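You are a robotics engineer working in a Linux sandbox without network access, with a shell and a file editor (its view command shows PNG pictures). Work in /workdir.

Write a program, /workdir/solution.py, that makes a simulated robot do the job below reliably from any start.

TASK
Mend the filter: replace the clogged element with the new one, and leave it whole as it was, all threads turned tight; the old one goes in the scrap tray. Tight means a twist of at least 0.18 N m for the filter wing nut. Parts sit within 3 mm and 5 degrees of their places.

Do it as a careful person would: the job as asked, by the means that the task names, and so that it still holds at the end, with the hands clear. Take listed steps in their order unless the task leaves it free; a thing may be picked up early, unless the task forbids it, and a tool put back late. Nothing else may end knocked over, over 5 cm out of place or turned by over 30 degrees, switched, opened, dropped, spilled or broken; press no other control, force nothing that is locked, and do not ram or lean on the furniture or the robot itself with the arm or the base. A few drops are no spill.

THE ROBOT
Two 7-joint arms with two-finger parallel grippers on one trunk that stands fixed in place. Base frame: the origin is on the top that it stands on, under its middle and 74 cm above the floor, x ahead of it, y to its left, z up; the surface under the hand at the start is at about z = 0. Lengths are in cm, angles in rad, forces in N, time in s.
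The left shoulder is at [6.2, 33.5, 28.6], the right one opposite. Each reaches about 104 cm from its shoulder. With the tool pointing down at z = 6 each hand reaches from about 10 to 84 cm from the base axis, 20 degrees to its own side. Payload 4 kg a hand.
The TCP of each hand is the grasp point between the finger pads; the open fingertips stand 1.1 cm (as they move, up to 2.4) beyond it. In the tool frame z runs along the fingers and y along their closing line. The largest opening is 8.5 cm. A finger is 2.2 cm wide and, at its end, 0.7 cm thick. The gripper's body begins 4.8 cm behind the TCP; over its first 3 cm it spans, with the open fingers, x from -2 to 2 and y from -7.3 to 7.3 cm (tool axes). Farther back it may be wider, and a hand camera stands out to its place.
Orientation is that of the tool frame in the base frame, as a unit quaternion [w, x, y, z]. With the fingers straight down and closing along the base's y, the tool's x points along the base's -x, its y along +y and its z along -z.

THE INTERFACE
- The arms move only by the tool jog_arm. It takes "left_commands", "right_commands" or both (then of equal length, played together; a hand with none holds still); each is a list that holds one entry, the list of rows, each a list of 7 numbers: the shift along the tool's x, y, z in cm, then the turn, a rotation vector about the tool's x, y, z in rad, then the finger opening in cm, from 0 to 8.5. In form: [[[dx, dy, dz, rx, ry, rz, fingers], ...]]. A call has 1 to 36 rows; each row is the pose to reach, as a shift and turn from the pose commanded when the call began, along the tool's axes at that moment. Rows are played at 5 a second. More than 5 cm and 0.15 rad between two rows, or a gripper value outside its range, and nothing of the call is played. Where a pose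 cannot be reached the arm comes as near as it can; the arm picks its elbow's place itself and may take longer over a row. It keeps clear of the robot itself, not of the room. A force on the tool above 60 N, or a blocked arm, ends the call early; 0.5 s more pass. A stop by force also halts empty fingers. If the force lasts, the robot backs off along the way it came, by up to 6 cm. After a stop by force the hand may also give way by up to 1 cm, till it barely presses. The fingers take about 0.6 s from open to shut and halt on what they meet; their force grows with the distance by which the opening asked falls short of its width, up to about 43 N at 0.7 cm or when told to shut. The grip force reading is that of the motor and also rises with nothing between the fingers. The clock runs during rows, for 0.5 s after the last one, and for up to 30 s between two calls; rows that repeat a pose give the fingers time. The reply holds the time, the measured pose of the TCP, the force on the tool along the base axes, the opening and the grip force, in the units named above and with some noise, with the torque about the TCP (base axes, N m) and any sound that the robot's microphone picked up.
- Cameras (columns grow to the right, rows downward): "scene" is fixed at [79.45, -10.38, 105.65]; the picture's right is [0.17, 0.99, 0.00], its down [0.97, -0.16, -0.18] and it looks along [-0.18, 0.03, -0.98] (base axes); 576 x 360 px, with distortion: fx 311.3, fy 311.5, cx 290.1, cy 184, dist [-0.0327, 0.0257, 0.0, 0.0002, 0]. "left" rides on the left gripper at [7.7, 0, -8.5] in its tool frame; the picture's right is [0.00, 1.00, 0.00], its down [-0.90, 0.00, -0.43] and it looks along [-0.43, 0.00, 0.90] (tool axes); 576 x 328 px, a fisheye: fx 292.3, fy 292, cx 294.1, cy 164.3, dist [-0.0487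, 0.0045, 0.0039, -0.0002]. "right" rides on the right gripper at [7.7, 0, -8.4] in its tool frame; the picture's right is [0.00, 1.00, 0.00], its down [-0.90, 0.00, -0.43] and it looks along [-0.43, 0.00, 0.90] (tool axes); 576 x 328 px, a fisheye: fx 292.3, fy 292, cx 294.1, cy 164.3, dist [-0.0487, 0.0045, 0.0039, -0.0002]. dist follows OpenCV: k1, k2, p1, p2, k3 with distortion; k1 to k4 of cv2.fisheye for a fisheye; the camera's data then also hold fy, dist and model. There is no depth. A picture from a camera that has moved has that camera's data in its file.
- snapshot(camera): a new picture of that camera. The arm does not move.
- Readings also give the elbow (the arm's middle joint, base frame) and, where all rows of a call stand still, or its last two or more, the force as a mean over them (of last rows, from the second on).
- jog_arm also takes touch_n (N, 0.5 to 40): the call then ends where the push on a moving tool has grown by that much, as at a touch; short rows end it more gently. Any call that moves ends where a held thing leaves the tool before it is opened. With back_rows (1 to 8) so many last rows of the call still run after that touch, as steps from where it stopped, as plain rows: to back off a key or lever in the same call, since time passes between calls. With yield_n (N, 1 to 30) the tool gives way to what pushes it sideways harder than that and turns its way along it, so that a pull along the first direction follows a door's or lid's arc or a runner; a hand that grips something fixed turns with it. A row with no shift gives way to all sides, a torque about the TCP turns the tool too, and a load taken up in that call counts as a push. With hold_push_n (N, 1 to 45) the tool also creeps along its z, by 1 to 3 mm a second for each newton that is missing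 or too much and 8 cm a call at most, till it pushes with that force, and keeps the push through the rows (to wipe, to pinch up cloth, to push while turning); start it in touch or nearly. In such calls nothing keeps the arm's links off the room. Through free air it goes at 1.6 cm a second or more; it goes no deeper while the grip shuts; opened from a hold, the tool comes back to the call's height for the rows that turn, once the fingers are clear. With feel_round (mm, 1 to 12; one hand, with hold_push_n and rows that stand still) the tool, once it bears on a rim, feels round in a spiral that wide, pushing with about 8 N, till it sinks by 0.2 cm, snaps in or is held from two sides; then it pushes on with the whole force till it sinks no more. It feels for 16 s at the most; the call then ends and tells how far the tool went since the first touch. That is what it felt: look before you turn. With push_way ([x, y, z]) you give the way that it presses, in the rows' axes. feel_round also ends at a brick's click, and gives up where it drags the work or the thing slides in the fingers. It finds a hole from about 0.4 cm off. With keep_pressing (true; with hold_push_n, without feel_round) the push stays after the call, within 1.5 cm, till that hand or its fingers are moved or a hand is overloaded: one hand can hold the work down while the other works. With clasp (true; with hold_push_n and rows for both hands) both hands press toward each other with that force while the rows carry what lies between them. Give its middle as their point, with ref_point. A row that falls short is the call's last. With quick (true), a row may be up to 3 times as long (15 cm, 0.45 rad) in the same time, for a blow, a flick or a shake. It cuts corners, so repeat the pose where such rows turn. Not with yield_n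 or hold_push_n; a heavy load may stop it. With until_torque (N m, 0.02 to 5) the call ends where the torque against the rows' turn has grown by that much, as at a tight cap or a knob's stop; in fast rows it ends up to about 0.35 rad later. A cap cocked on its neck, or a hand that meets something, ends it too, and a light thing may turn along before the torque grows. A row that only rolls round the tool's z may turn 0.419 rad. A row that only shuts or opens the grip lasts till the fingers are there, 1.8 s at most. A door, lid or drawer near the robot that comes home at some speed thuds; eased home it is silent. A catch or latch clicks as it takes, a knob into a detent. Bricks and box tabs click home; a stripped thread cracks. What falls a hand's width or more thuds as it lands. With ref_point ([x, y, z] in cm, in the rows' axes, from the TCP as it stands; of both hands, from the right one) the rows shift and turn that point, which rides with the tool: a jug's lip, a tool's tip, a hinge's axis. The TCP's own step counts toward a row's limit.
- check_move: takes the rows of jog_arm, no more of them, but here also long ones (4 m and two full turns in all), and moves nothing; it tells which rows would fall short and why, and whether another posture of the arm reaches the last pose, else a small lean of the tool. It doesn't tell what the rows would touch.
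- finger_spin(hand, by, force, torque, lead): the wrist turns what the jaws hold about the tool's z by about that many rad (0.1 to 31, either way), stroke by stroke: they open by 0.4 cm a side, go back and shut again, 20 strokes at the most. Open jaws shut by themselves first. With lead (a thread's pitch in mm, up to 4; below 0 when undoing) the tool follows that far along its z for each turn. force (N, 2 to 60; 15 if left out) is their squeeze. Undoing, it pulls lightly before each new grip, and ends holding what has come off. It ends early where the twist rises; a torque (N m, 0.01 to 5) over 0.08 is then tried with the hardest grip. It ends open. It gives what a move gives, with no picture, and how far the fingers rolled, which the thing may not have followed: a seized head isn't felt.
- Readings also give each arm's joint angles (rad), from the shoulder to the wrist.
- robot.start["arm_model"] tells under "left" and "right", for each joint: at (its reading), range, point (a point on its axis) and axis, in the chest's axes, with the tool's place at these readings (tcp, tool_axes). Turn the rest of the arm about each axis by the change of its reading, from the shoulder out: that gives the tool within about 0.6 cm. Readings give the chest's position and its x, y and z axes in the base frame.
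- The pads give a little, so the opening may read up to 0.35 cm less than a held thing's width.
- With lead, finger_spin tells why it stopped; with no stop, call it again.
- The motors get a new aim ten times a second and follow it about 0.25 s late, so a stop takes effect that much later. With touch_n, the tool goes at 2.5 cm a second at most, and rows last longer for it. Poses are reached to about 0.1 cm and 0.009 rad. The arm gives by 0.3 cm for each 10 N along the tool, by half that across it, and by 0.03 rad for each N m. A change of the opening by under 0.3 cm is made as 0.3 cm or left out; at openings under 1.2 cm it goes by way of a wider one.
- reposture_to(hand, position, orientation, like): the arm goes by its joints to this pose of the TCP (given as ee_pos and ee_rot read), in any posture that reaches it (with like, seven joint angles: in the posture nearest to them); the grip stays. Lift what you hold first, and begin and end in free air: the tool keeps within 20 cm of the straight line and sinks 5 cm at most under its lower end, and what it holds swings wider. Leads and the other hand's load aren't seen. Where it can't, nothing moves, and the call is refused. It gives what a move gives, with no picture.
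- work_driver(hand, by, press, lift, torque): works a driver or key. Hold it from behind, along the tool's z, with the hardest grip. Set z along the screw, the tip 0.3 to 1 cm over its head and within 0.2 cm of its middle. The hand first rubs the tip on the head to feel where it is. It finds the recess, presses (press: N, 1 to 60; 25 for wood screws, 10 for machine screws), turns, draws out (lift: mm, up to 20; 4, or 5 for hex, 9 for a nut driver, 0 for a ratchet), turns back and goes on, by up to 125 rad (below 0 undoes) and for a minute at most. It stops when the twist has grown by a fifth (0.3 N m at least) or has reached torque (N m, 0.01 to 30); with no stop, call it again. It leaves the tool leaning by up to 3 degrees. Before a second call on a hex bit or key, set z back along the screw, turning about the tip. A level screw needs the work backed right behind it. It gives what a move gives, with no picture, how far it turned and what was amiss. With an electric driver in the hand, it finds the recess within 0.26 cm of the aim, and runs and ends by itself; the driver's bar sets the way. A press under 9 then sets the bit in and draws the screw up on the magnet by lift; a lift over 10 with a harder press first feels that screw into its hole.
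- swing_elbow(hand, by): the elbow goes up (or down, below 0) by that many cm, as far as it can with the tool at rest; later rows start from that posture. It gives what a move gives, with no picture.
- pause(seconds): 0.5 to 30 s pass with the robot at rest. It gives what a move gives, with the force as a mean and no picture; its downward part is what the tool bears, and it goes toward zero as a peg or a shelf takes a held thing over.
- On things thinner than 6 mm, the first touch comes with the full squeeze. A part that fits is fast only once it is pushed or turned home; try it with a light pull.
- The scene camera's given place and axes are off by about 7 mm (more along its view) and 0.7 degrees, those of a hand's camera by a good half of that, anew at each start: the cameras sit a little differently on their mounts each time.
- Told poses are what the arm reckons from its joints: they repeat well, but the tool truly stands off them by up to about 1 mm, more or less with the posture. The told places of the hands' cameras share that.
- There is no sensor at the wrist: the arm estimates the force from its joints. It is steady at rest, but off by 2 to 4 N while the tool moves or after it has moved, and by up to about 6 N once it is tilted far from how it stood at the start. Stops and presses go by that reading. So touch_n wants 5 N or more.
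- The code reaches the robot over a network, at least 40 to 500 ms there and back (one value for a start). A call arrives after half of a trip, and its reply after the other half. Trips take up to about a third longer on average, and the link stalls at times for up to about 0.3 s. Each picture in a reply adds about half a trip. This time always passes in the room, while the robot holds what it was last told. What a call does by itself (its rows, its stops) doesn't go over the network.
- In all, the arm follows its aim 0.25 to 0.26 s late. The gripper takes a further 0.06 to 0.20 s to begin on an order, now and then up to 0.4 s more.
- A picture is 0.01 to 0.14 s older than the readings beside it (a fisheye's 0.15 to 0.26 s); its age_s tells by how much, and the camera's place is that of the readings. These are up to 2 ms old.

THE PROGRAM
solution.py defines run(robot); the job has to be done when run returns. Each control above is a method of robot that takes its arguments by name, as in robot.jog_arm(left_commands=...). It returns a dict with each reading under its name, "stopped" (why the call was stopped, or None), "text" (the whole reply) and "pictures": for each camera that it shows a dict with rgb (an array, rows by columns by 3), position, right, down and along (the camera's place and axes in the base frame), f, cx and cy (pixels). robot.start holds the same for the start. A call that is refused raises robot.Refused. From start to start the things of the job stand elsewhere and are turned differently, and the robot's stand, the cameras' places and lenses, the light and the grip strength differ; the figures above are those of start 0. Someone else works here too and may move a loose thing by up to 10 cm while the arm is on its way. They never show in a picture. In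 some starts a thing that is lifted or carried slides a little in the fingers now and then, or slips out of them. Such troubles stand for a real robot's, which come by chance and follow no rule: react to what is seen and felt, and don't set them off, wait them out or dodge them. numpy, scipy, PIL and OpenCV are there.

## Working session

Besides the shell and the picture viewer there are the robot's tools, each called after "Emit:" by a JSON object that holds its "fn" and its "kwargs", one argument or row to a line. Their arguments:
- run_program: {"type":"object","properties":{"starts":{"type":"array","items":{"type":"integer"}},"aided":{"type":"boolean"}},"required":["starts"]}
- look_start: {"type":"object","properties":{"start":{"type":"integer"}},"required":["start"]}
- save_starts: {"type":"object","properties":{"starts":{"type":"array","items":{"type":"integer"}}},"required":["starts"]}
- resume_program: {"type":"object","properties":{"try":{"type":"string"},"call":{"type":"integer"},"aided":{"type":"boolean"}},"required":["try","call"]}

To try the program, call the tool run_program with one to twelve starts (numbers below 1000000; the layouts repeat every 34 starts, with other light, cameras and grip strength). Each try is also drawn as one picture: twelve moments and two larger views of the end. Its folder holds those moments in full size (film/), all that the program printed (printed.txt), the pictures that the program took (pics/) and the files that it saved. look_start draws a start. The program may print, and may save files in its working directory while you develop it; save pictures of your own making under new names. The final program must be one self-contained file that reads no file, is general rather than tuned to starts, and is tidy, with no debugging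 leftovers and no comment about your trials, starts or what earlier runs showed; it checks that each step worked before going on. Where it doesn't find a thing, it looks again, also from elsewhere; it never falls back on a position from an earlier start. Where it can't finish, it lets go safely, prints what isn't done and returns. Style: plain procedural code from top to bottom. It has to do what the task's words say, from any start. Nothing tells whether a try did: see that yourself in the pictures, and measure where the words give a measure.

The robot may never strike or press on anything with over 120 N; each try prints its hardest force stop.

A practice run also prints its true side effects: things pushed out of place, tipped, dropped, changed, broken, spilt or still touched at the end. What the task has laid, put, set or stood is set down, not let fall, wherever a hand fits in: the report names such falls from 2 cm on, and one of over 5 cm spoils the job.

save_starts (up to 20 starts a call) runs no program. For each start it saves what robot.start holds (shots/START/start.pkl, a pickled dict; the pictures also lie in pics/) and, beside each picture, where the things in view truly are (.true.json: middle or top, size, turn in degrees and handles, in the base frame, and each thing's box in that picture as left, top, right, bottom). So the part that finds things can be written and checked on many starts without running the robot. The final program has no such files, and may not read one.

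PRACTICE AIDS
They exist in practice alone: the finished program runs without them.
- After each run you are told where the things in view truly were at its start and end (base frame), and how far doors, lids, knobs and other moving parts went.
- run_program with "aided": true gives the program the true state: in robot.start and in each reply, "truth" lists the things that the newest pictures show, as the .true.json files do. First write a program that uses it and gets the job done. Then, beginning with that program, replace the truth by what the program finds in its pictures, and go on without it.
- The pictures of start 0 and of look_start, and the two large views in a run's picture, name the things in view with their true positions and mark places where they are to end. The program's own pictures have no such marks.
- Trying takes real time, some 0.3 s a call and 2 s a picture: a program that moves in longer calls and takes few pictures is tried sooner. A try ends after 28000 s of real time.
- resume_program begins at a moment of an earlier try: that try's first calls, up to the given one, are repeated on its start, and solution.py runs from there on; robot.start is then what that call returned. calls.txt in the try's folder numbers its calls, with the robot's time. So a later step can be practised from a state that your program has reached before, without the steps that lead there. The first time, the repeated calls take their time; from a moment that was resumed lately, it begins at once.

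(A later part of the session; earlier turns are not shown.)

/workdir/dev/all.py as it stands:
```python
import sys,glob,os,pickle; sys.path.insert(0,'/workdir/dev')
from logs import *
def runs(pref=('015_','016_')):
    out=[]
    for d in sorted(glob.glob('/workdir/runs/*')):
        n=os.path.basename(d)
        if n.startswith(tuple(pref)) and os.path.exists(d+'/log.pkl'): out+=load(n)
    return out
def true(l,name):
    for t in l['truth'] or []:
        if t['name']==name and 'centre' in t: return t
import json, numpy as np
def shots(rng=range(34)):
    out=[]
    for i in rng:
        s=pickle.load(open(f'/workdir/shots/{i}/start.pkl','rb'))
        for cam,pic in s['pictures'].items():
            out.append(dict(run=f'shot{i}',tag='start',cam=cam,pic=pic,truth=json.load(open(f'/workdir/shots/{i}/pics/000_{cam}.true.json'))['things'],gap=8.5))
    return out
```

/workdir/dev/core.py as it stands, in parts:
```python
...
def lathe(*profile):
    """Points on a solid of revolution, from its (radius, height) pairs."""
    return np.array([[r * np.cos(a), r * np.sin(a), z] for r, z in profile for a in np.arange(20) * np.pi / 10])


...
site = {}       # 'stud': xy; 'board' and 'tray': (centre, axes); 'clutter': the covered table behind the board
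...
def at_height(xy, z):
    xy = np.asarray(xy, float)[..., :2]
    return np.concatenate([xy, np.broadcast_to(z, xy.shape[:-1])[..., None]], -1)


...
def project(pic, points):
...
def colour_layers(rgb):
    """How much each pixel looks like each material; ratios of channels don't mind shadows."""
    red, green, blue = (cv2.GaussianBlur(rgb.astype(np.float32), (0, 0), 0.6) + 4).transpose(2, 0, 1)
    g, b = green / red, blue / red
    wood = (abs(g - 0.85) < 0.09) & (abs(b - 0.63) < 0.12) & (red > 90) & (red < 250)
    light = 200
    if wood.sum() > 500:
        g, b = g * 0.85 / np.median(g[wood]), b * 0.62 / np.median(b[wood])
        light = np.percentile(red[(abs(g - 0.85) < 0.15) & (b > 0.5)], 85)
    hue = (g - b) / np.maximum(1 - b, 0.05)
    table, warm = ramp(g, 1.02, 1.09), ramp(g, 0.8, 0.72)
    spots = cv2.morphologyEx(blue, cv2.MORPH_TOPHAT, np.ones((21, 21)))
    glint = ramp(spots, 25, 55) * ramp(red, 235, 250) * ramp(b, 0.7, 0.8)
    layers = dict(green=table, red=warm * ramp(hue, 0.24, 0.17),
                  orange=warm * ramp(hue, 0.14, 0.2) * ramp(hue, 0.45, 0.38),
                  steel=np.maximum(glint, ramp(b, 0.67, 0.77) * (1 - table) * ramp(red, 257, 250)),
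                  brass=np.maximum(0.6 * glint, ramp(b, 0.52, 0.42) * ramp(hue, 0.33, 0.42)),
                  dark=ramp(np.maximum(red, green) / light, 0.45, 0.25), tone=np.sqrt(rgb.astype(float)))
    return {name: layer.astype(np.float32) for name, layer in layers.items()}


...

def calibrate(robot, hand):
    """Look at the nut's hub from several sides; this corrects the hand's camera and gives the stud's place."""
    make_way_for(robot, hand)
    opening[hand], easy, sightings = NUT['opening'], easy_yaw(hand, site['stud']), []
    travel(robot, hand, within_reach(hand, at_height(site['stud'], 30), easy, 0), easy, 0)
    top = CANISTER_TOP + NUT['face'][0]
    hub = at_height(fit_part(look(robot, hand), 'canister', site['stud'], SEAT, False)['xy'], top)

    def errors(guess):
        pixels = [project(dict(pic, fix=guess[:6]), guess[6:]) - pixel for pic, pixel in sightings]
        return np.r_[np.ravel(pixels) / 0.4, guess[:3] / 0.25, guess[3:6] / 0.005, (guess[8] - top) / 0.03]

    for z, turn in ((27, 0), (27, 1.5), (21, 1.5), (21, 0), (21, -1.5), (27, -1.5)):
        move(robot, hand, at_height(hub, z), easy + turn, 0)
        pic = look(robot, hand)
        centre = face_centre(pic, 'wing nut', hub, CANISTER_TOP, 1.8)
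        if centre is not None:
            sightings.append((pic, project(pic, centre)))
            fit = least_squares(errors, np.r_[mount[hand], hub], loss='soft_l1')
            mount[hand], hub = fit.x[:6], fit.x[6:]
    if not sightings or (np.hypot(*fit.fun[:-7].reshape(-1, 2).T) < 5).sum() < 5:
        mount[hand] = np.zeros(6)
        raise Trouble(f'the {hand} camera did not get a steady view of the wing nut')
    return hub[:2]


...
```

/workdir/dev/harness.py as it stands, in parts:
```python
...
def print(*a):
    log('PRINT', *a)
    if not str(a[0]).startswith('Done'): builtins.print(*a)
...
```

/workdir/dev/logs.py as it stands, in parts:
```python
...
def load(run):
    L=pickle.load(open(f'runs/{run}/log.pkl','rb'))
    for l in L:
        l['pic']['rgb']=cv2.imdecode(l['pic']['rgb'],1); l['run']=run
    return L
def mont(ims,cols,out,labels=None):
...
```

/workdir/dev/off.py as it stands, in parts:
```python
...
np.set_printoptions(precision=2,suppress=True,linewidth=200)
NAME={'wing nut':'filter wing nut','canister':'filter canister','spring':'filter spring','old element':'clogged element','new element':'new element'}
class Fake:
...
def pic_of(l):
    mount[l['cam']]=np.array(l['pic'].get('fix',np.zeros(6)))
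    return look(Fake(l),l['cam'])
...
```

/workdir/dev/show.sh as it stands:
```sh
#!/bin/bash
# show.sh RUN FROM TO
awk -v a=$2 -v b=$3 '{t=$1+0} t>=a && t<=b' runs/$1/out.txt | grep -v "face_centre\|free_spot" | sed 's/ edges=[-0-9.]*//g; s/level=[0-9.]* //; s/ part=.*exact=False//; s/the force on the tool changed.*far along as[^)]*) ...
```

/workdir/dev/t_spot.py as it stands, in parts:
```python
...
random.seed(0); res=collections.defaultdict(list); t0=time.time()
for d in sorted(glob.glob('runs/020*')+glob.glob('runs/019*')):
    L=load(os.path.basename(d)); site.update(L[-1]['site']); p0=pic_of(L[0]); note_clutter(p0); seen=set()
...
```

```bash
cd /workdir && grep -h "FELL" runs/022_start24/out.txt; t=$(grep "FELL spring" runs/022_start24/out.txt | awk '{print int($1)}'); dev/show.sh 022_start24 $t $((t+230)) | grep -v "fingers (left [1-9]" | head -60
```

```text
 585.4 FELL new element (39.50 21.00 4.60) 0 rel (23.93 -6.14)
 675.2 FELL spring (56.50 11.00 2.60) 90 rel (4.87 -11.21)
 675.2 fingers (left 0) -> 0.00
 675.2   pic 44 scene refit/lower (50.00 4.98 26.55) q (0.45 0.55 -0.21 1.26 0.11 1.35 -0.09)
 675.2 FELL spring (56.50 11.00 2.60) 90 rel (4.87 -11.21)
 675.2 PRINT Trouble: the spring slipped out of the fingers.
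 689.1 plan_grip (spring {xy=(51.95 -0.34) floor=11.70 heading=0 lying=False}) -> {cost=-0.32 hand=left tcp=(51.95 -0.34 14.25) yaw=2.51 lean=0 down=0 gap=5 width=2.40} TRUE (56.50 11.00 2.60) -0.19 90
 697.4   pic 45 left refit/take/locate/close_look (52.03 -0.30 21.15) q (0.52 0.70 -0.21 1.17 0.14 1.29 -0.08)
 697.4 plan_grip (spring {xy=(51.95 -0.34) floor=11.70 heading=0.00 lying=False}) -> {cost=-0.32 hand=left tcp=(51.95 -0.34 14.25) yaw=2.51 lean=0 down=0 gap=5 width=2.40} TRUE (56.50 11.00 2.60) -0.19 90
 706.0 descend (left (51.95 -0.34 14.25)) -> -0.06
 707.7 fingers (left 0) -> 1.36
 712.0 grip (spring {xy=(51.95 -0.34) floor=11.70 heading=0.00 lying=False}) -> False TRUE (56.50 11.00 2.60) -0.19 90
 716.9   pic 46 left refit/take/search/look_down (52.00 -0.35 25.92) q (0.48 0.46 -0.22 1.48 0.13 0.92 -0.09)
 716.9 spot (pic spring (51.95 -0.34) 16) -> {xy=(64.54 2.20) floor=1.50 lying=True heading=0.75 score=0.30} TRUE (56.50 11.00 2.60) -0.19 90
 716.9 plan_grip (spring {xy=(64.54 2.20) floor=1.50 lying=True heading=0.75 score=0.30}) -> {cost=-0.02 hand=left tcp=(63.95 1.65 4.23) yaw=0.75 lean=-0.40 down=1.15 gap=4.40 width=2.40} TRUE (56.50 11.00 2.60) -0.19 90
 724.4   pic 47 left refit/take/locate/close_look (63.92 1.63 21.77) q (0.36 1.00 -0.50 0.60 0.41 1.59 1.75)
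 724.4 spot (pic spring (64.54 2.20) 3.25) -> {xy=(64.65 2.12) floor=1.50 lying=True heading=0.79 score=0.31} TRUE (56.50 11.00 2.60) -0.19 90
 724.4 plan_grip (spring {xy=(64.65 2.12) floor=1.50 lying=True heading=0.79 score=0.31}) -> {cost=-0.16 hand=left tcp=(64.08 1.55 4.23) yaw=0.79 lean=-0.40 down=1.15 gap=4.40 width=2.40} TRUE (56.50 11.00 2.60) -0.19 90
 735.5 descend (left (64.08 1.55 4.23)) -> -0.01
 737.1 fingers (left 0) -> 0.00
 740.8 grip (spring {xy=(64.65 2.12) floor=1.50 lying=True heading=0.79 score=0.31}) -> False TRUE (56.50 11.00 2.60) -0.19 90
 750.5   pic 48 left refit/take/search/look_down (64.55 2.22 25.96) q (0.32 0.70 -0.34 1.08 0.26 1.10 -0.14)
 750.5 spot (pic spring (64.54 2.20) 16) -> {xy=(64.56 2.02) floor=1.50 lying=True heading=0.75 score=0.34} TRUE (56.50 11.00 2.60) -0.19 90
 750.5 plan_grip (spring {xy=(64.56 2.02) floor=1.50 lying=True heading=0.75 score=0.34}) -> {cost=-0.17 hand=left tcp=(63.97 1.47 4.23) yaw=0.75 lean=-0.40 down=1.15 gap=4.40 width=2.40} TRUE (56.50 11.00 2.60) -0.19 90
 758.1   pic 49 left refit/take/locate/close_look (63.94 1.51 21.74) q (0.35 1.02 -0.63 0.58 0.53 1.63 1.72)
 758.1 spot (pic spring (64.56 2.02) 3.25) -> {xy=(64.64 2.12) floor=1.50 lying=True heading=0.79 score=0.30} TRUE (56.50 11.00 2.60) -0.19 90
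 758.1 plan_grip (spring {xy=(64.64 2.12) floor=1.50 lying=True heading=0.79 score=0.30}) -> {cost=-0.16 hand=left tcp=(64.07 1.55 4.23) yaw=0.79 lean=-0.40 down=1.15 gap=4.40 width=2.40} TRUE (56.50 11.00 2.60) -0.19 90
 769.1 descend (left (64.07 1.55 4.23)) -> 0.03
 770.8 fingers (left 0) -> 0.00
 774.5 grip (spring {xy=(64.64 2.12) floor=1.50 lying=True heading=0.79 score=0.30}) -> False TRUE (56.50 11.00 2.60) -0.19 90
 784.1   pic 50 left refit/take/search/look_down (64.64 2.02 25.98) q (0.32 0.70 -0.34 1.07 0.26 1.10 -0.14)
 784.1 spot (pic spring (64.56 2.02) 16) -> {xy=(54.30 -5.89) floor=2.30 lying=True heading=2.49 score=0.29} TRUE (56.50 11.00 2.60) -0.19 90
 788.3   pic 51 left refit/take/search/look_down (69.74 0.37 25.99) q (0.36 0.86 -0.32 0.77 0.27 1.25 -0.11)
 788.3 spot (pic spring (69.77 0.36) 16) -> {xy=(74.65 -4.58) floor=0.00 lying=True heading=0.79 score=0.21} TRUE (56.50 11.00 2.60) -0.19 90
 793.1   pic 52 left refit/take/search/look_down (61.38 8.91 25.97) q (0.21 0.56 -0.33 1.33 0.23 0.99 -0.14)
 793.1 spot (pic spring (61.33 8.90) 16) -> {xy=(53.80 -5.81) floor=2.30 lying=True heading=2.23 score=0.42} TRUE (56.50 11.00 2.60) -0.19 90
 793.1 plan_grip (spring {xy=(53.80 -5.81) floor=2.30 lying=True heading=2.23 score=0.42}) -> {cost=2.82 hand=right tcp=(54.29 -6.45 5.03) yaw=2.23 lean=-0.40 down=1.15 gap=4.40 width=2.40} TRUE (56.50 11.00 2.60) -0.19 90
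 811.3   pic 53 right refit/take/locate/close_look (54.26 -6.55 21.85) q (0.34 0.66 -0.31 1.24 0.20 1.27 -1.56)
 811.3 spot (pic spring (53.80 -5.81) 3.25) -> {xy=(53.54 -6.66) floor=2.30 lying=True heading=2.27 score=0.19} TRUE (56.50 11.00 2.60) -0.19 90
 831.1   pic 54 left refit/take/search/look_down (53.90 -5.75 26.05) q (0.44 0.59 -0.43 1.29 0.31 1.01 -0.21)
 831.1 spot (pic spring (53.80 -5.81) 16) -> {xy=(46.11 0.40) floor=2.30 lying=True heading=0.56 score=0.30} TRUE (56.50 11.00 2.60) -0.19 90
 831.1 plan_grip (spring {xy=(46.11 0.40) floor=2.30 lying=True heading=0.56 score=0.30}) -> {cost=2.85 hand=left tcp=(45.42 -0.03 5.03) yaw=3.70 lean=0.40 down=-0.75 gap=4.40 width=2.40} TRUE (56.50 11.00 2.60) -0.19 90
 838.9   pic 55 left refit/take/locate/close_look (45.50 -0.07 9.62) q (0.96 0.70 0.05 1.67 0.52 0.81 -1.86)
 838.9 spot (pic spring (46.11 0.40) 3.25) -> {xy=(48.90 -1.87) floor=5.50 lying=True heading=0.18 score=0.19} TRUE (56.50 11.00 2.60) -0.19 90
 848.1   pic 56 left refit/take/search/look_down (46.10 0.43 25.93) q (0.37 0.37 -0.42 1.65 0.21 0.86 -0.17)
 848.1 spot (pic spring (46.11 0.40) 16) -> {xy=(49.17 -2.35) floor=5.50 lying=True heading=0.79 score=0.29} TRUE (56.50 11.00 2.60) -0.19 90
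 852.3   pic 57 left refit/take/search/look_down (51.41 -0.94 26.00) q (0.39 0.48 -0.39 1.48 0.24 0.93 -0.17)
 852.3 spot (pic spring (51.37 -0.94) 16) -> {xy=(46.15 0.79) floor=2.30 lying=True heading=2.57 score=0.25} TRUE (56.50 11.00 2.60) -0.19 90
 857.3   pic 58 left refit/take/search/look_down (42.95 7.64 25.98) q (0.26 0.21 -0.41 1.85 0.14 0.80 -0.12)
 857.3 spot (pic spring (42.94 7.60) 16) -> {xy=(57.69 -1.10) floor=2.30 lying=True heading=0.79 score=0.28} TRUE (56.50 11.00 2.60) -0.19 90
 863.1   pic 59 left refit/take/search/look_down (41.39 -10.77 26.01) q (0.58 0.48 -0.46 1.49 0.28 0.93 -0.21)
 863.1 spot (pic spring (41.41 -10.78) 16) -> {xy=(38.32 0.09) floor=1.50 lying=True heading=2.83 score=0.24} TRUE (56.50 11.00 2.60) -0.19 90
 867.9   pic 60 left refit/take/search/look_down (33.01 -2.23 26.02) q (0.47 0.21 -0.53 1.86 0.17 0.80 -0.14)
 867.9 spot (pic spring (32.98 -2.24) 16) -> {xy=(38.33 1.56) floor=1.50 lying=True heading=0.84 score=0.20} TRUE (56.50 11.00 2.60) -0.19 90
 886.9   pic 61 right refit/take/search/look_down (59.78 -9.46 25.96) q (0.09 0.55 -0.53 1.39 0.35 0.98 -0.25)
 886.9 spot (pic spring (59.81 -9.47) 16) -> {xy=(51.58 5.39) floor=2.30 lying=True heading=2.36 score=0.24} TRUE (56.50 11.00 2.60) -0.19 90
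 904.3   pic 62 left refit/take/search/look_down (61.35 8.92 26.06) q (0.27 0.55 -0.23 1.33 0.15 0.98 -0.09)
 904.3 spot (pic spring (61.33 8.90) 16) -> {xy=(53.80 -5.81) floor=2.30 lying=True heading=2.23 score=0.43} TRUE (56.50 11.00 2.60) -0.19 90
 904.3 plan_grip (spring {xy=(53.80 -5.81) floor=2.30 lying=True heading=2.23 score=0.43}) -> {cost=2.82 hand=right tcp=(54.29 -6.45 5.03) yaw=2.23 lean=-0.40 down=1.15 gap=4.40 width=2.40} TRUE (56.50 11.00 2.60) -0.19 90
```

```bash
cd /workdir && python3 - <<'E'
import sys; sys.path.insert(0,'dev')
from off import *
ims=[];labs=[]
for run,idx in (('022_start24',(46,52,53)),('022_start2',None)):
    L=load(run)
    if idx is None: idx=[i for i,l in enumerate(L) if 340<l['t']<440 and 'close_look' in l['tag']][:3]
    for i in idx: ims.append(L[i]['pic']['rgb']); labs.append(f'{run} {i}')
mont(ims,3,'dev/a.png',labs)
E
```

```text
(no output)
```

View /workdir/dev/a.png

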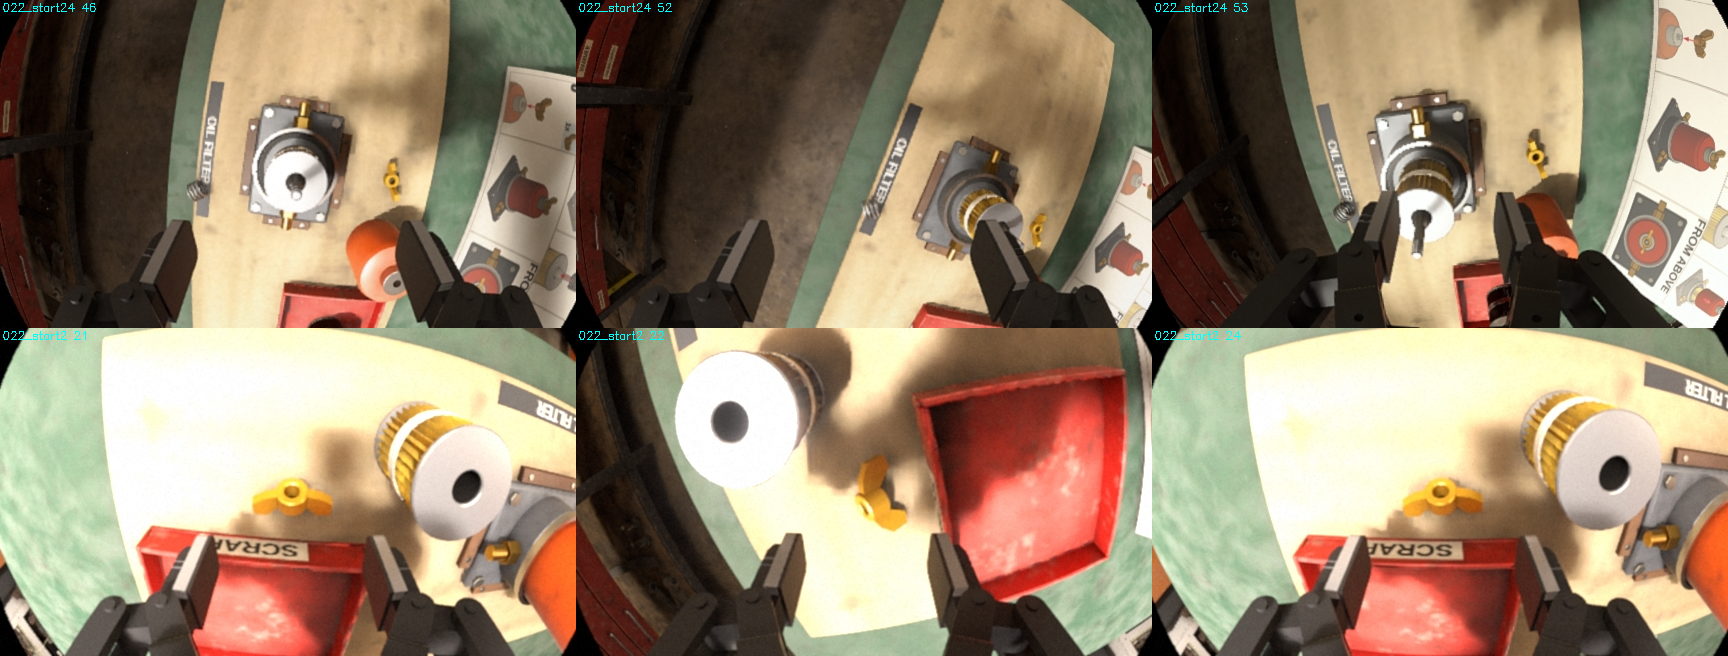

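```bash
cd /workdir && dev/show.sh 022_start26 254 1345 260 | grep  "PRINT\|FELL\|!!\| grip \|descend.* 1) ->" | head -90
```

```text
 254.0 FELL wing nut (52.90 9.40 2.40) 90 rel (11.34 -1.48)
 254.0 PRINT Trouble: the wing nut slipped out of the fingers.
 295.3 grip (wing nut {xy=(52.89 9.41) floor=1.50 lying=True heading=3.49 score=0.37}) -> False TRUE (53.00 9.50 2.40) 1.87 90
 325.0 grip (wing nut {xy=(52.99 9.59) floor=1.50 lying=True heading=3.53 score=0.39}) -> False TRUE (52.90 10.00 2.40) 1.90 90
 387.0   !! jog_arm left (stopped in row 6 (left hand): touch) (46.06 -6.09 8.17) F (-0.70 -2.00 2.90) q (0.65 0.83 -0.23 1.38 0.22 0.95 1.02)
 388.7   !! jog_arm left (stopped in row 3 (left hand): touch) (46.10 -6.09 8.19) F (-1.30 -1.10 3.30) q (0.64 0.83 -0.24 1.38 0.22 0.96 1.02)
 391.9 grip (wing nut {xy=(46.04 -6.09) floor=2.30 lying=False heading=1.53 score=0.32}) -> False TRUE (52.90 10.00 2.40) 1.90 90
 423.8 grip (wing nut {xy=(45.73 -6.01) floor=2.30 lying=False heading=1.66 score=0.36}) -> False TRUE (52.90 10.00 2.40) 1.90 90
 450.7 grip (wing nut {xy=(45.78 -5.98) floor=2.30 lying=False heading=1.65 score=0.35}) -> False TRUE (52.90 10.00 2.40) 1.90 90
 467.6 PRINT Trouble: the wing nut could not be picked up.
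 505.5 grip (wing nut {xy=(52.89 10.02) floor=1.50 lying=True heading=3.62 score=0.35}) -> True TRUE (52.90 9.90 4.90) 1.92 90
 517.6   !! jog_arm left (stopped in row 15 (left hand): touch) (57.77 13.29 3.70) F (2.90 -0.80 1.70) q (-0.37 1.35 -0.52 1.18 -0.55 1.24 2.29)
 521.2 descend (left (57.75 13.29 3.70) 1) -> -0.00
 525.7 PRINT Done: set the wing nut aside
 531.5   !! jog_arm left (stopped in row 7 (left hand): touch) (51.55 -1.95 19.21) F (-0.10 -0.40 2.50) q (0.86 0.73 0.40 1.19 -0.27 1.27 0.20)
 533.6   !! jog_arm left (stopped in row 3 (left hand): touch) (51.54 -1.94 19.21) F (-1.70 0.90 3.00) q (0.85 0.73 0.40 1.20 -0.28 1.26 0.20)
 536.9 grip (canister {xy=(51.47 -1.94) floor=5.50 heading=0.00 lying=False}) -> False TRUE (52.70 -1.20 12.60) 1.50 22
 566.4   !! jog_arm left (stopped in row 7 (left hand): touch) (54.79 0.23 18.48) F (0.30 -0.90 0.40) q (0.82 0.78 0.48 1.16 -0.36 1.28 -0.15)
 568.5   !! jog_arm left (stopped in row 3 (left hand): touch) (54.78 0.10 18.46) F (-0.40 -0.70 1.40) q (0.82 0.77 0.48 1.16 -0.35 1.27 -0.15)
 572.1 grip (canister {xy=(54.67 0.33) floor=5.50 lying=False heading=0.00 score=0.32}) -> False TRUE (52.70 -1.20 12.60) 1.45 22
 587.4   !! reposture_to left () (44.00 45.99 34.99) F (1.50 -0.70 0.30) q (-0.32 0.21 0.01 1.48 0.00 1.45 0.02)
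 620.4   !! jog_arm left (stopped in row 4 (left hand): touch) (55.15 -4.40 17.56) F (-0.80 -2.50 3.10) q (0.74 1.05 -0.28 0.65 0.56 1.70 0.92)
 621.7   !! jog_arm left (stopped in row 3 (left hand): touch) (55.15 -4.38 17.56) F (-0.50 -3.40 2.60) q (0.74 1.05 -0.28 0.65 0.56 1.70 0.92)
 624.9 grip (canister {xy=(55.40 -3.23) floor=5.50 lying=True heading=4.45 score=0.34}) -> False TRUE (52.60 -1.00 12.60) 1.61 22
 723.9   !! jog_arm right (stopped in row 4 (right hand): touch) (55.40 0.02 17.66) F (-0.50 -0.70 1.60) q (0.29 0.95 -0.32 0.87 -0.10 1.50 -1.14)
 725.2   !! jog_arm right (stopped in row 3 (right hand): touch) (55.36 0.03 17.67) F (-0.70 -1.70 0.40) q (0.29 0.95 -0.32 0.87 -0.10 1.50 -1.14)
 728.2 grip (canister {xy=(54.47 0.71) floor=5.50 lying=True heading=5.63 score=0.37}) -> False TRUE (52.60 -1.00 12.60) 1.61 22
 728.2 PRINT Trouble: the canister could not be picked up.
 783.8   !! jog_arm left (stopped in row 5 (left hand): touch) (52.47 2.53 17.06) F (-0.50 0.00 3.60) q (0.68 0.50 0.25 1.78 -0.50 0.55 -2.40)
 785.4   !! jog_arm left (stopped in row 3 (left hand): touch) (52.43 2.49 17.02) F (0.10 1.20 2.40) q (0.69 0.49 0.26 1.79 -0.50 0.54 -2.41)
 788.7 grip (canister {xy=(53.27 1.71) floor=5.50 lying=True heading=2.32 score=0.41}) -> False TRUE (52.70 -1.10 12.60) 1.57 21
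 825.1   !! jog_arm right (stopped in row 5 (right hand): touch) (54.36 0.20 17.28) F (0.70 -1.30 1.90) q (0.37 1.05 -0.34 0.67 0.01 1.72 -0.84)
 826.6   !! jog_arm right (stopped in row 3 (right hand): touch) (54.32 0.26 17.34) F (-1.00 -1.70 1.70) q (0.36 1.05 -0.34 0.68 -0.00 1.71 -0.84)
 829.8 grip (canister {xy=(53.16 0.59) floor=5.50 lying=True heading=-0.26 score=0.29}) -> False TRUE (52.60 -1.00 12.60) 1.61 22
 904.1 grip (canister {xy=(54.26 0.89) floor=5.50 lying=False heading=0.00 score=0.36}) -> False TRUE (52.70 -1.10 12.60) 1.61 23
 939.6   !! jog_arm left (stopped in row 9 (left hand): touch) (54.60 0.44 17.93) F (-1.50 -0.90 1.20) q (0.55 0.74 -0.07 1.17 0.04 1.21 -0.81)
 950.8 grip (canister {xy=(54.43 0.75) floor=5.50 lying=False heading=0.00 score=0.35}) -> True TRUE (52.50 -0.60 14.60) 1.40 19
 961.8   !! jog_arm left (stopped in row 6 (left hand): touch) (57.36 21.09 13.67) F (0.60 -1.20 -1.40) q (0.15 0.68 -0.12 1.46 0.09 1.01 -0.06)
 963.5   !! jog_arm left (stopped in row 5 (left hand): touch) (57.39 21.08 13.67) F (0.40 -1.40 -1.10) q (0.15 0.68 -0.12 1.46 0.09 1.01 -0.06)
 965.0 descend (left (57.38 21.09 12.60) 1) -> 1.07
 965.0 PRINT Trouble: something is in the way of the canister.
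 977.7   !! jog_arm left (stopped in row 6 (left hand): touch) (39.49 -1.96 13.67) F (0.70 -1.80 -2.30) q (0.62 0.61 -0.29 1.63 0.21 0.93 -0.17)
 979.4 descend (left (39.47 -1.98 12.60) 1) -> 1.07
 979.4 PRINT Trouble: something is in the way of the canister.
 985.7   !! jog_arm left (heard: thud) (39.42 5.89 30.21) F (-0.50 -1.90 2.40) q (0.47 0.32 -0.29 1.51 0.09 1.33 -0.08)
 989.8 FELL canister (36.20 8.80 6.50) 0 rel (10.81 15.23)
 989.8 PRINT Trouble: the canister slipped out of the fingers.
1021.5 grip (canister {xy=(36.15 8.90) floor=1.50 lying=False heading=0.00 score=0.69}) -> True TRUE (36.30 8.90 9.00) 0.51 0
1031.3   !! jog_arm left (stopped in row 14 (left hand): touch) (39.43 7.03 12.58) F (0.90 -1.60 -0.10) q (0.47 0.52 -0.27 1.85 0.18 0.80 -0.15)
1034.7 descend (left (39.44 7.02 12.60) 1) -> -0.02
1038.0 PRINT Done: set the canister aside
1051.6 grip (spring {xy=(51.47 -1.94) floor=11.70 heading=0.00 lying=False}) -> True TRUE (51.50 -2.00 15.10) 1.33 1
1063.1   !! jog_arm left (stopped in row 13 (left hand): touch) (47.61 -15.97 4.03) F (-0.30 0.00 2.10) q (0.83 1.05 -0.09 1.01 0.08 1.08 -0.84)
1066.3 descend (left (47.53 -15.95 3.90) 1) -> 0.13
1070.8 PRINT Done: set the spring aside
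1094.7 grip (old element {xy=(51.47 -1.94) floor=5.50 heading=0.00 lying=False}) -> True TRUE (51.40 -1.90 11.20) 1.33 0
1105.9   !! jog_arm left (stopped in row 13 (left hand): touch) (43.46 21.58 8.18) F (-0.50 -0.40 2.60) q (0.27 0.53 -0.03 2.01 0.03 0.61 -0.01)
1109.1 descend (left (43.47 21.56 8.20) 1) -> -0.02
1114.4 PRINT Done: put the old element in the tray
1133.1 grip (new element {xy=(39.56 -19.02) floor=1.50 lying=False heading=0.00 score=0.77}) -> True TRUE (39.60 -19.10 7.10) 0.40 0
1145.1   !! jog_arm left (stopped in row 15 (left hand): touch) (51.48 -1.95 11.87) F (0.20 -1.60 2.30) q (0.56 0.80 -0.19 1.29 0.15 1.07 -0.10)
1148.6 descend (left (51.47 -1.94 11.80) 1) -> 0.07
1152.0 PRINT Done: fit the new element
1166.4 grip (spring {xy=(47.59 -15.97) floor=1.50 lying=False heading=0.00 score=0.50}) -> True TRUE (47.60 -16.10 5.00) 1.88 0
1175.3   !! jog_arm left (stopped in row 12 (left hand): touch) (51.50 -1.97 14.25) F (0.20 -0.50 3.00) q (0.56 0.78 -0.17 1.25 0.13 1.12 -0.08)
1178.3 descend (left (51.47 -1.94 14.10) 1) -> 0.15
1181.4 PRINT Done: refit the spring
1195.3 grip (canister {xy=(39.48 7.00) floor=1.50 lying=False heading=0.00 score=0.72}) -> True TRUE (39.60 6.90 9.00) 0.51 0
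1204.8 FELL canister (29.60 -9.20 4.60) 135 rel (-7.16 21.90)
1204.8 PRINT Trouble: the canister slipped out of the fingers.
1234.6 grip (canister {xy=(51.47 -1.94) floor=5.50 heading=0.00 lying=False}) -> False TRUE (29.60 -9.20 4.60) 0.05 135
1268.7   !! jog_arm left (stopped in row 16 (left hand): touch) (28.23 -8.69 5.70) F (-1.30 0.50 2.20) q (1.45 0.70 0.18 1.87 0.50 0.58 -1.87)
1281.0 grip (canister {xy=(29.27 -8.35) floor=0.00 lying=True heading=3.27 score=0.35}) -> False TRUE (30.10 -9.20 4.60) -0.17 135
1315.9   !! jog_arm right (stopped in row 4 (right hand): touch) (29.31 -8.19 5.34) F (1.80 0.70 0.00) q (0.69 0.75 -0.60 2.02 0.87 0.98 0.20)
1317.3   !! jog_arm right (stopped in row 4 (right hand): touch) (29.23 -8.13 5.23) F (-0.30 0.60 1.90) q (0.69 0.75 -0.60 2.03 0.88 0.97 0.19)
1322.3 grip (canister {xy=(29.89 -9.14) floor=0.00 lying=True heading=2.09 score=0.39}) -> True TRUE (30.10 -9.60 6.90) -0.10 135
1336.3   !! jog_arm right (stopped in row 5 (right hand): touch) (39.29 7.16 10.17) F (-1.20 0.40 -2.10) q (1.43 1.20 0.19 1.12 0.73 1.59 -2.40)
1337.9   !! jog_arm right (stopped in row 3 (right hand): touch) (39.33 7.14 10.14) F (-0.40 -0.50 -0.70) q (1.43 1.20 0.19 1.11 0.73 1.60 -2.40)
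1339.0 descend (right (39.26 7.20 7.70) 1) -> 2.44
1339.0 PRINT Trouble: something is in the way of the canister.
1342.0   !! jog_arm right (right hand out of reach, approached as far as the arm can: row 12 (row 12: joint 4 at its end (1 is at the shoulder); short by 1.0 cm and 0.087 rad)) (44.53 -4.57 26.50) F (2.30 -2.00 -5.00) q (0.73 0.30 -0.29 2.52 2.36 0.96 -2.83)
```

```bash
cd /workdir && dev/show.sh 022_start4 230 700 260 | grep  "PRINT\|FELL\|!!\|grip \|descend.* 1) ->" | head -24; tail -30 runs/022_start4/calls.txt
```

```text
 230.3 PRINT Trouble: the left hand did not get where it was sent.
 238.4   !! jog_arm left (stopped in row 15 (left hand): touch) (67.22 14.19 4.03) F (0.10 0.50 2.10) q (0.35 1.05 0.12 1.01 -0.12 1.10 0.08)
 242.2 descend (left (67.25 14.25 4.05) 1) -> -0.02
 247.0 PRINT Done: set the wing nut aside
 247.0 plan_grip (canister {xy=(57.02 26.50) floor=5.50 heading=0 lying=False}) -> {cost=-0.38 hand=left tcp=(57.02 26.50 16.60) yaw=3.00 lean=0 down=0 gap=6 width=2.90} TRUE (57.00 26.50 10.50) 3.14 0
 250.6 plan_grip (canister {xy=(57.02 26.50) floor=5.50 heading=0.00 lying=False}) -> {cost=-0.38 hand=left tcp=(57.02 26.50 16.60) yaw=3.00 lean=0 down=0 gap=6 width=2.90} TRUE (57.00 26.50 10.50) 3.14 0
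 260.8 grip (canister {xy=(57.02 26.50) floor=5.50 heading=0.00 lying=False}) -> True TRUE (57.00 26.50 13.10) 3.14 0
 266.9   !! jog_arm left (heard: thud) (66.02 28.37 30.21) F (0.60 0.10 0.60) q (0.14 0.75 0.17 0.76 -0.11 1.64 0.07)
 271.7 FELL canister (74.90 35.00 6.10) 137 rel (-18.08 -8.05)
 271.7 PRINT Trouble: the canister slipped out of the fingers.
 287.4 plan_grip (canister {xy=(74.75 35.41) floor=1.50 lying=True heading=5.72 score=0.46}) -> {cost=4.23 hand=left tcp=(75.50 34.94 5.58) yaw=2.58 lean=0.40 down=0.40 gap=8.50 width=7.40} TRUE (74.90 35.00 6.10) 1.05 137
 293.5 plan_grip (canister {xy=(74.74 35.05) floor=1.50 lying=True heading=5.93 score=0.55}) -> {cost=4.20 hand=left tcp=(75.57 34.75 5.58) yaw=2.79 lean=0.40 down=0.40 gap=8.50 width=7.40} TRUE (74.90 35.00 6.10) 1.05 137
 296.1   !! jog_arm left (stopped in row 16 (left hand): touch) (75.66 34.76 7.66) F (-1.50 1.40 0.90) q (-0.12 0.90 -0.03 1.30 -0.27 0.58 0.66)
 300.0   !! jog_arm left (stopped in row 3 (left hand): touch) (75.75 34.78 7.72) F (-1.90 1.30 1.00) q (-0.12 0.90 -0.04 1.31 -0.27 0.56 0.66)
 304.8 grip (canister {xy=(74.74 35.05) floor=1.50 lying=True heading=5.93 score=0.55}) -> False TRUE (74.90 35.00 6.10) 1.05 137
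 310.1 plan_grip (canister {xy=(74.67 34.91) floor=1.50 lying=True heading=6.06 score=0.56}) -> {cost=4.23 hand=left tcp=(75.53 34.71 5.58) yaw=2.92 lean=0.40 down=0.40 gap=8.50 width=7.40} TRUE (74.90 35.00 6.10) 1.05 137
 315.9 plan_grip (canister {xy=(74.83 35.04) floor=1.50 lying=True heading=5.93 score=0.54}) -> {cost=4.19 hand=left tcp=(75.66 34.74 5.58) yaw=2.79 lean=0.40 down=0.40 gap=8.50 width=7.40} TRUE (74.90 35.00 6.10) 1.05 137
 318.3   !! jog_arm left (stopped in row 16 (left hand): touch) (75.71 34.75 7.70) F (-0.70 0.80 1.60) q (-0.14 0.91 -0.07 1.29 -0.22 0.58 0.62)
 322.2   !! jog_arm left (stopped in row 3 (left hand): touch) (75.87 34.78 7.76) F (-1.30 0.40 1.50) q (-0.14 0.91 -0.07 1.30 -0.22 0.57 0.62)
 327.0 grip (canister {xy=(74.83 35.04) floor=1.50 lying=True heading=5.93 score=0.54}) -> False TRUE (74.90 35.00 6.10) 1.03 137
 349.4 plan_grip (canister {xy=(75.05 33.76) floor=1.50 lying=False heading=0.00 score=0.33}) -> {cost=0.08 hand=left tcp=(74.81 33.76 12.58) yaw=3.14 lean=0.15 down=0.15 gap=6 width=2.90} TRUE (74.90 35.00 6.10) 1.03 137
 355.7 plan_grip (canister {xy=(74.88 34.98) floor=1.50 lying=True heading=2.88 score=0.54}) -> {cost=0.25 hand=left tcp=(73.73 35.29 5.53) yaw=6.02 lean=-0.70 down=0.87 gap=8.50 width=7.40} TRUE (74.90 35.00 6.10) 1.03 137
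 366.4 plan_grip (canister {xy=(74.82 34.93) floor=1.50 lying=True heading=5.93 score=0.42}) -> {cost=4.19 hand=left tcp=(75.65 34.63 5.58) yaw=2.79 lean=0.40 down=0.40 gap=8.50 width=7.40} TRUE (74.90 35.00 6.10) 1.03 137
 377.1   !! jog_arm left (stopped in row 16 (left hand): touch) (75.80 34.63 7.76) F (-1.30 0.80 1.40) q (-0.15 0.91 -0.11 1.29 -0.15 0.58 0.57)
317 622.4 s jog_arm
318 622.6 s snapshot
319 626.9 s jog_arm
320 628.1 s jog_arm
321 628.4 s snapshot
322 630.0 s jog_arm
323 632.3 s jog_arm
324 635.6 s jog_arm
325 639.0 s jog_arm
326 640.1 s jog_arm
327 643.6 s jog_arm
328 647.1 s jog_arm
329 649.0 s jog_arm
330 650.2 s jog_arm
331 652.3 s jog_arm
332 653.4 s jog_arm
333 654.5 s jog_arm
334 658.0 s jog_arm
335 661.6 s jog_arm
336 662.7 s jog_arm
337 667.0 s jog_arm
338 671.2 s jog_arm
339 673.1 s jog_arm
340 674.3 s jog_arm
341 676.4 s jog_arm
342 677.5 s jog_arm
343 678.6 s jog_arm
344 682.4 s jog_arm
345 685.9 s jog_arm
346 687.0 s jog_arm
```

```bash
cd /workdir && python3 - <<'E'
import sys; sys.path.insert(0,'dev')
from off import *
ims=[];labs=[]
for run,ts in (('022_start26',((280,296),(370,392),(495,506))),('022_start13',((340,347),(357,360),(375,378)))):
    L=load(run)
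    for a,b in ts:
        i=[i for i,l in enumerate(L) if a<l['t']<b][-1]; p=pic_of(L[i])
        ims+= [p['rgb'],np.uint8(255*np.dstack([p['brass'],p['steel'],p['orange']]))]; labs+=[f'{run} {i}','']
mont([cv2.resize(i,None,fx=0.8,fy=0.8) for i in ims],4,'dev/a.png',labs)
E
dev/show.sh 022_start26 270 330 200 | grep -v "pic [0-9]"
```

```text
 274.5 spot (pic wing nut (57.43 12.09) 16) -> {xy=(52.68 9.48) floor=1.50 lying=True heading=3.36 score=0.69} TRUE (52.90 9.40 2.40) 1.83 90
 274.5 plan_grip (wing nut {xy=(52.68 9.48) floor=1.50 lying=True heading=3.36 score=0.69}) -> {cost=3.17 hand=left tcp=(52.46 9.43 3.81) yaw=0.22 lean=0 down=1.15 gap=6.60 width=4.60} TRUE (52.90 9.4
 283.3 spot (pic wing nut (52.68 9.48) 4.30) -> {xy=(52.89 9.41) floor=1.50 lying=True heading=3.49 score=0.37} TRUE (52.90 9.40 2.40) 1.83 90
 283.3 plan_grip (wing nut {xy=(52.89 9.41) floor=1.50 lying=True heading=3.49 score=0.37}) -> {cost=3.10 hand=left tcp=(52.67 9.33 3.81) yaw=0.35 lean=0 down=1.15 gap=6.60 width=4.60} TRUE (52.90 9.4
 289.8 descend (left (52.67 9.33 3.81)) -> 0.10
 291.9 fingers (left 0) -> 3.10
 293.5 fingers (left 6.60) -> 6.62
 295.3 grip (wing nut {xy=(52.89 9.41) floor=1.50 lying=True heading=3.49 score=0.37}) -> False TRUE (53.00 9.50 2.40) 1.87 90
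 304.6 spot (pic wing nut (52.68 9.48) 16) -> {xy=(52.90 9.59) floor=1.50 lying=True heading=3.44 score=0.64} TRUE (53.00 9.50 2.40) 1.87 90
 304.6 plan_grip (wing nut {xy=(52.90 9.59) floor=1.50 lying=True heading=3.44 score=0.64}) -> {cost=3.06 hand=left tcp=(52.68 9.52 3.81) yaw=0.30 lean=0 down=1.15 gap=6.60 width=4.60} TRUE (53.00 9.5
 313.0 spot (pic wing nut (52.90 9.59) 4.30) -> {xy=(52.99 9.59) floor=1.50 lying=True heading=3.53 score=0.39} TRUE (53.00 9.50 2.40) 1.87 90
 313.0 plan_grip (wing nut {xy=(52.99 9.59) floor=1.50 lying=True heading=3.53 score=0.39}) -> {cost=2.96 hand=left tcp=(52.78 9.50 3.81) yaw=0.39 lean=0 down=1.15 gap=6.60 width=4.60} TRUE (53.00 9.5
 319.7 descend (left (52.78 9.50 3.81)) -> 0.11
 321.1 fingers (left 0) -> 3.10
 323.3 fingers (left 6.60) -> 6.62
 325.0 grip (wing nut {xy=(52.99 9.59) floor=1.50 lying=True heading=3.53 score=0.39}) -> False TRUE (52.90 10.00 2.40) 1.90 90
```

View /workdir/dev/a.png

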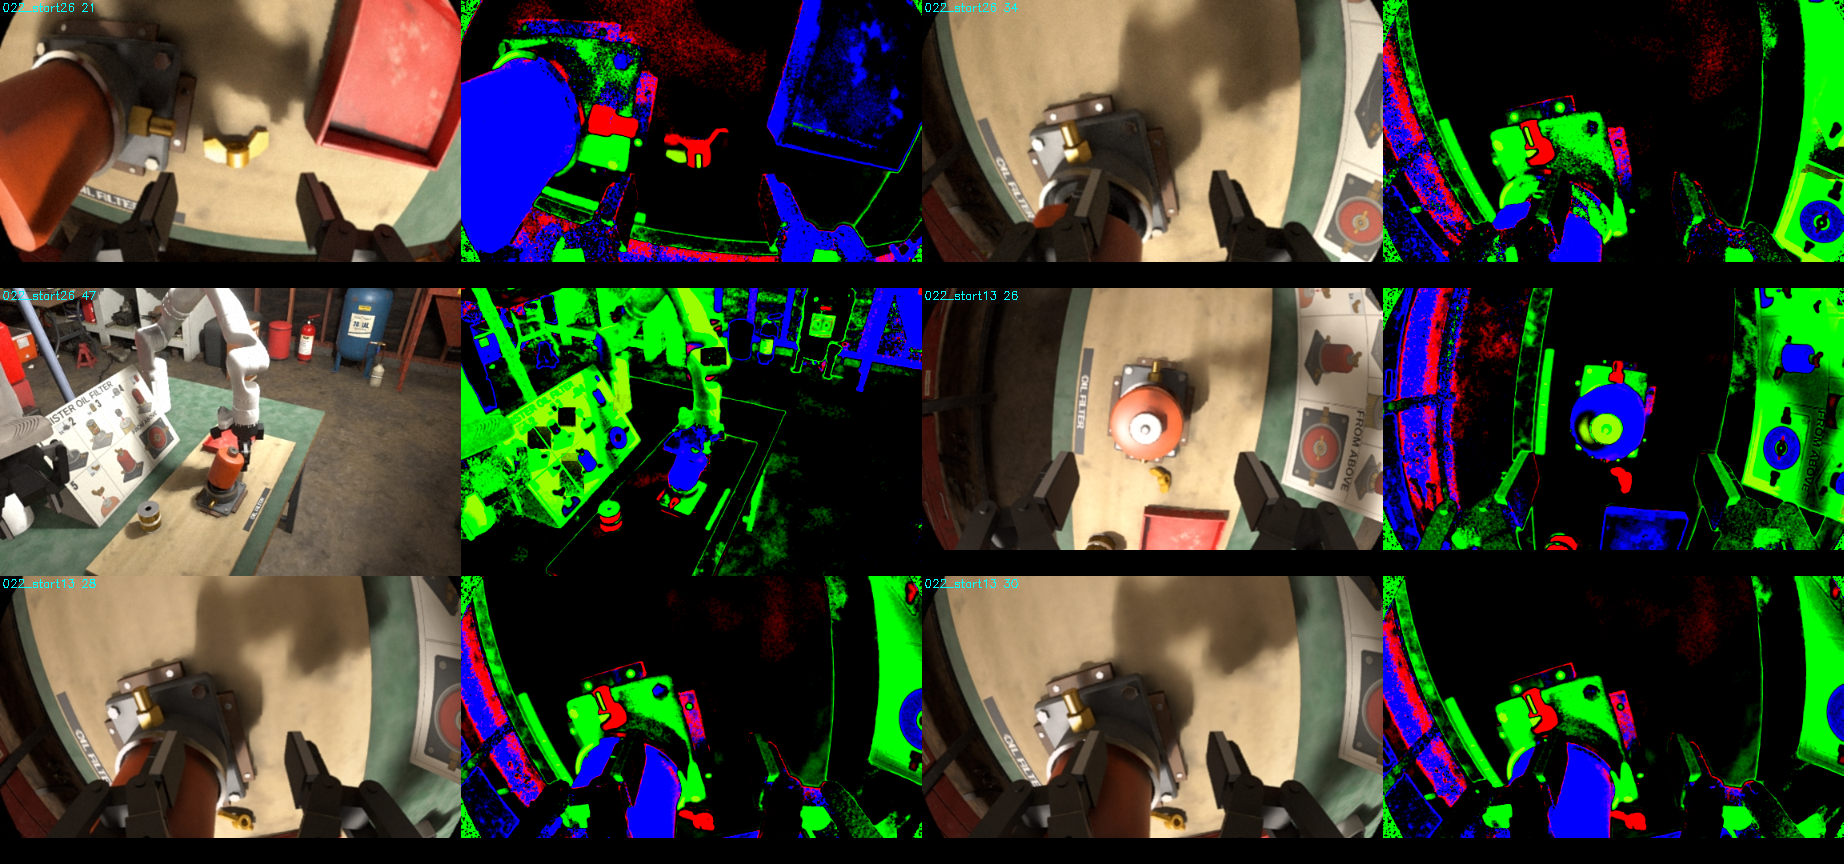

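```bash
cd /workdir && cat > dev/t_hue.py <<'E'
import sys; sys.path.insert(0,'dev')
from off import *
import inspect
src=inspect.getsource(colour_layers).replace("tone=np.sqrt","hue=hue,b=b,tone=np.sqrt"); exec(src,C.__dict__)
for d in sorted(glob.glob('runs/022*')+glob.glob('runs/019*')):
    L=load(os.path.basename(d)); site.update(L[-1]['site']); o={}
    for l in L[:40]:
        if l['cam']=='scene': continue
        p=pic_of(l)
        def px(pts,name):
            m=np.zeros(p['hue'].shape,np.uint8); cv2.fillConvexPoly(m,cv2.convexHull(np.int32(project(p,pts))),1)
            s=(m>0)&(p['b']<0.47)&(p['clear']>0); o.setdefault(name,[]).append(p['hue'][s])
        t=true(l,'filter wing nut')
        if t and t['tilt']<5 and t['centre'][2]<3: px(np.array(t['centre'])+lathe((0.7,-1),(0.7,0)),'nut')
        t=true(l,'new element')
        if t and t['tilt']<5 and t['centre'][2]<5: px(np.array(t['centre'])+lathe((2.4,-2.5),(2.4,2.5)),'new')
        if 'stud' in l['site'] and 'calibrate' not in l['tag']:
            ax=site['board'][1]; px(at_height(site['stud']+np.array([(u,v) for u in(-4.5,-3) for v in (5,5.8)])@ax,2.2),'cleat')
    print(d[5:],{k:(np.percentile(np.concatenate(v),[10,50,90]).round(2).tolist() if sum(map(len,v))>20 else None) for k,v in o.items()})
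E
python3 dev/t_hue.py
```

```text
019_start1 {'new': [0.57, 0.63, 0.66], 'cleat': [0.38, 0.41, 0.45], 'nut': [0.48, 0.59, 0.66]}
019_start10 {'new': [0.54, 0.63, 0.67], 'cleat': [0.28, 0.37, 0.43], 'nut': [0.54, 0.62, 0.73]}
019_start15 {'new': [0.56, 0.62, 0.65], 'cleat': None}
019_start19 {'new': [0.54, 0.61, 0.66], 'cleat': [0.26, 0.34, 0.44], 'nut': [0.56, 0.61, 0.65]}
019_start2 {'new': [0.6, 0.63, 0.67], 'cleat': [0.3, 0.42, 0.7], 'nut': [0.58, 0.63, 0.8]}
019_start20 {'new': [0.36, 0.53, 0.65], 'cleat': [0.32, 0.4, 0.44], 'nut': [0.49, 0.58, 0.68]}
019_start27 {'new': [0.56, 0.61, 0.64], 'cleat': [0.37, 0.42, 0.46], 'nut': [0.53, 0.61, 0.68]}
019_start3 {'new': [0.57, 0.62, 0.65], 'cleat': [0.38, 0.41, 0.44], 'nut': [0.55, 0.62, 0.65]}
019_start4 {'new': [0.57, 0.62, 0.65], 'cleat': [0.4, 0.43, 0.46], 'nut': [0.5, 0.63, 0.67]}
019_start5 {'new': [0.53, 0.61, 0.64], 'cleat': [0.31, 0.42, 0.68], 'nut': [0.58, 0.65, 0.76]}
019_start7 {'new': [0.6, 0.64, 0.68], 'cleat': [0.31, 0.38, 0.43], 'nut': [0.54, 0.65, 0.75]}
019_start8 {'new': [0.47, 0.58, 0.67], 'cleat': [0.35, 0.39, 0.43], 'nut': [0.5, 0.6, 0.69]}
022_start0 {'new': [0.52, 0.6, 0.64], 'cleat': [0.25, 0.4, 0.47]}
022_start1 {'new': [0.58, 0.64, 0.68], 'cleat': [0.39, 0.42, 0.45], 'nut': [0.51, 0.6, 0.66]}
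022_start13 {'new': [0.51, 0.59, 0.67], 'cleat': [0.39, 0.42, 0.45]}
022_start14 {'new': [0.5, 0.61, 0.66], 'cleat': [0.26, 0.41, 0.45]}
022_start2 {'new': [0.55, 0.63, 0.69], 'cleat': [0.24, 0.3, 0.43]}
022_start24 {'new': [0.54, 0.62, 0.66], 'cleat': [0.39, 0.42, 0.46], 'nut': [0.57, 0.66, 0.83]}
022_start26 {'new': [0.57, 0.63, 0.68], 'cleat': [0.27, 0.42, 0.47]}
022_start3 {'new': [0.5, 0.58, 0.64], 'cleat': [0.39, 0.42, 0.45], 'nut': [0.49, 0.6, 0.66]}
022_start4 {'new': [0.59, 0.63, 0.66], 'cleat': [0.41, 0.44, 0.48], 'nut': [0.59, 0.64, 0.68]}
022_start5 {'new': [0.51, 0.62, 0.66], 'cleat': [0.28, 0.41, 0.46], 'nut': [0.57, 0.65, 0.71]}
022_start7 {'new': [0.53, 0.62, 0.67], 'cleat': [0.25, 0.38, 0.44], 'nut': [0.61, 0.65, 0.66]}
022_start9 {'new': [0.58, 0.63, 0.68], 'cleat': [0.35, 0.39, 0.43], 'nut': [0.55, 0.63, 0.78]}
```

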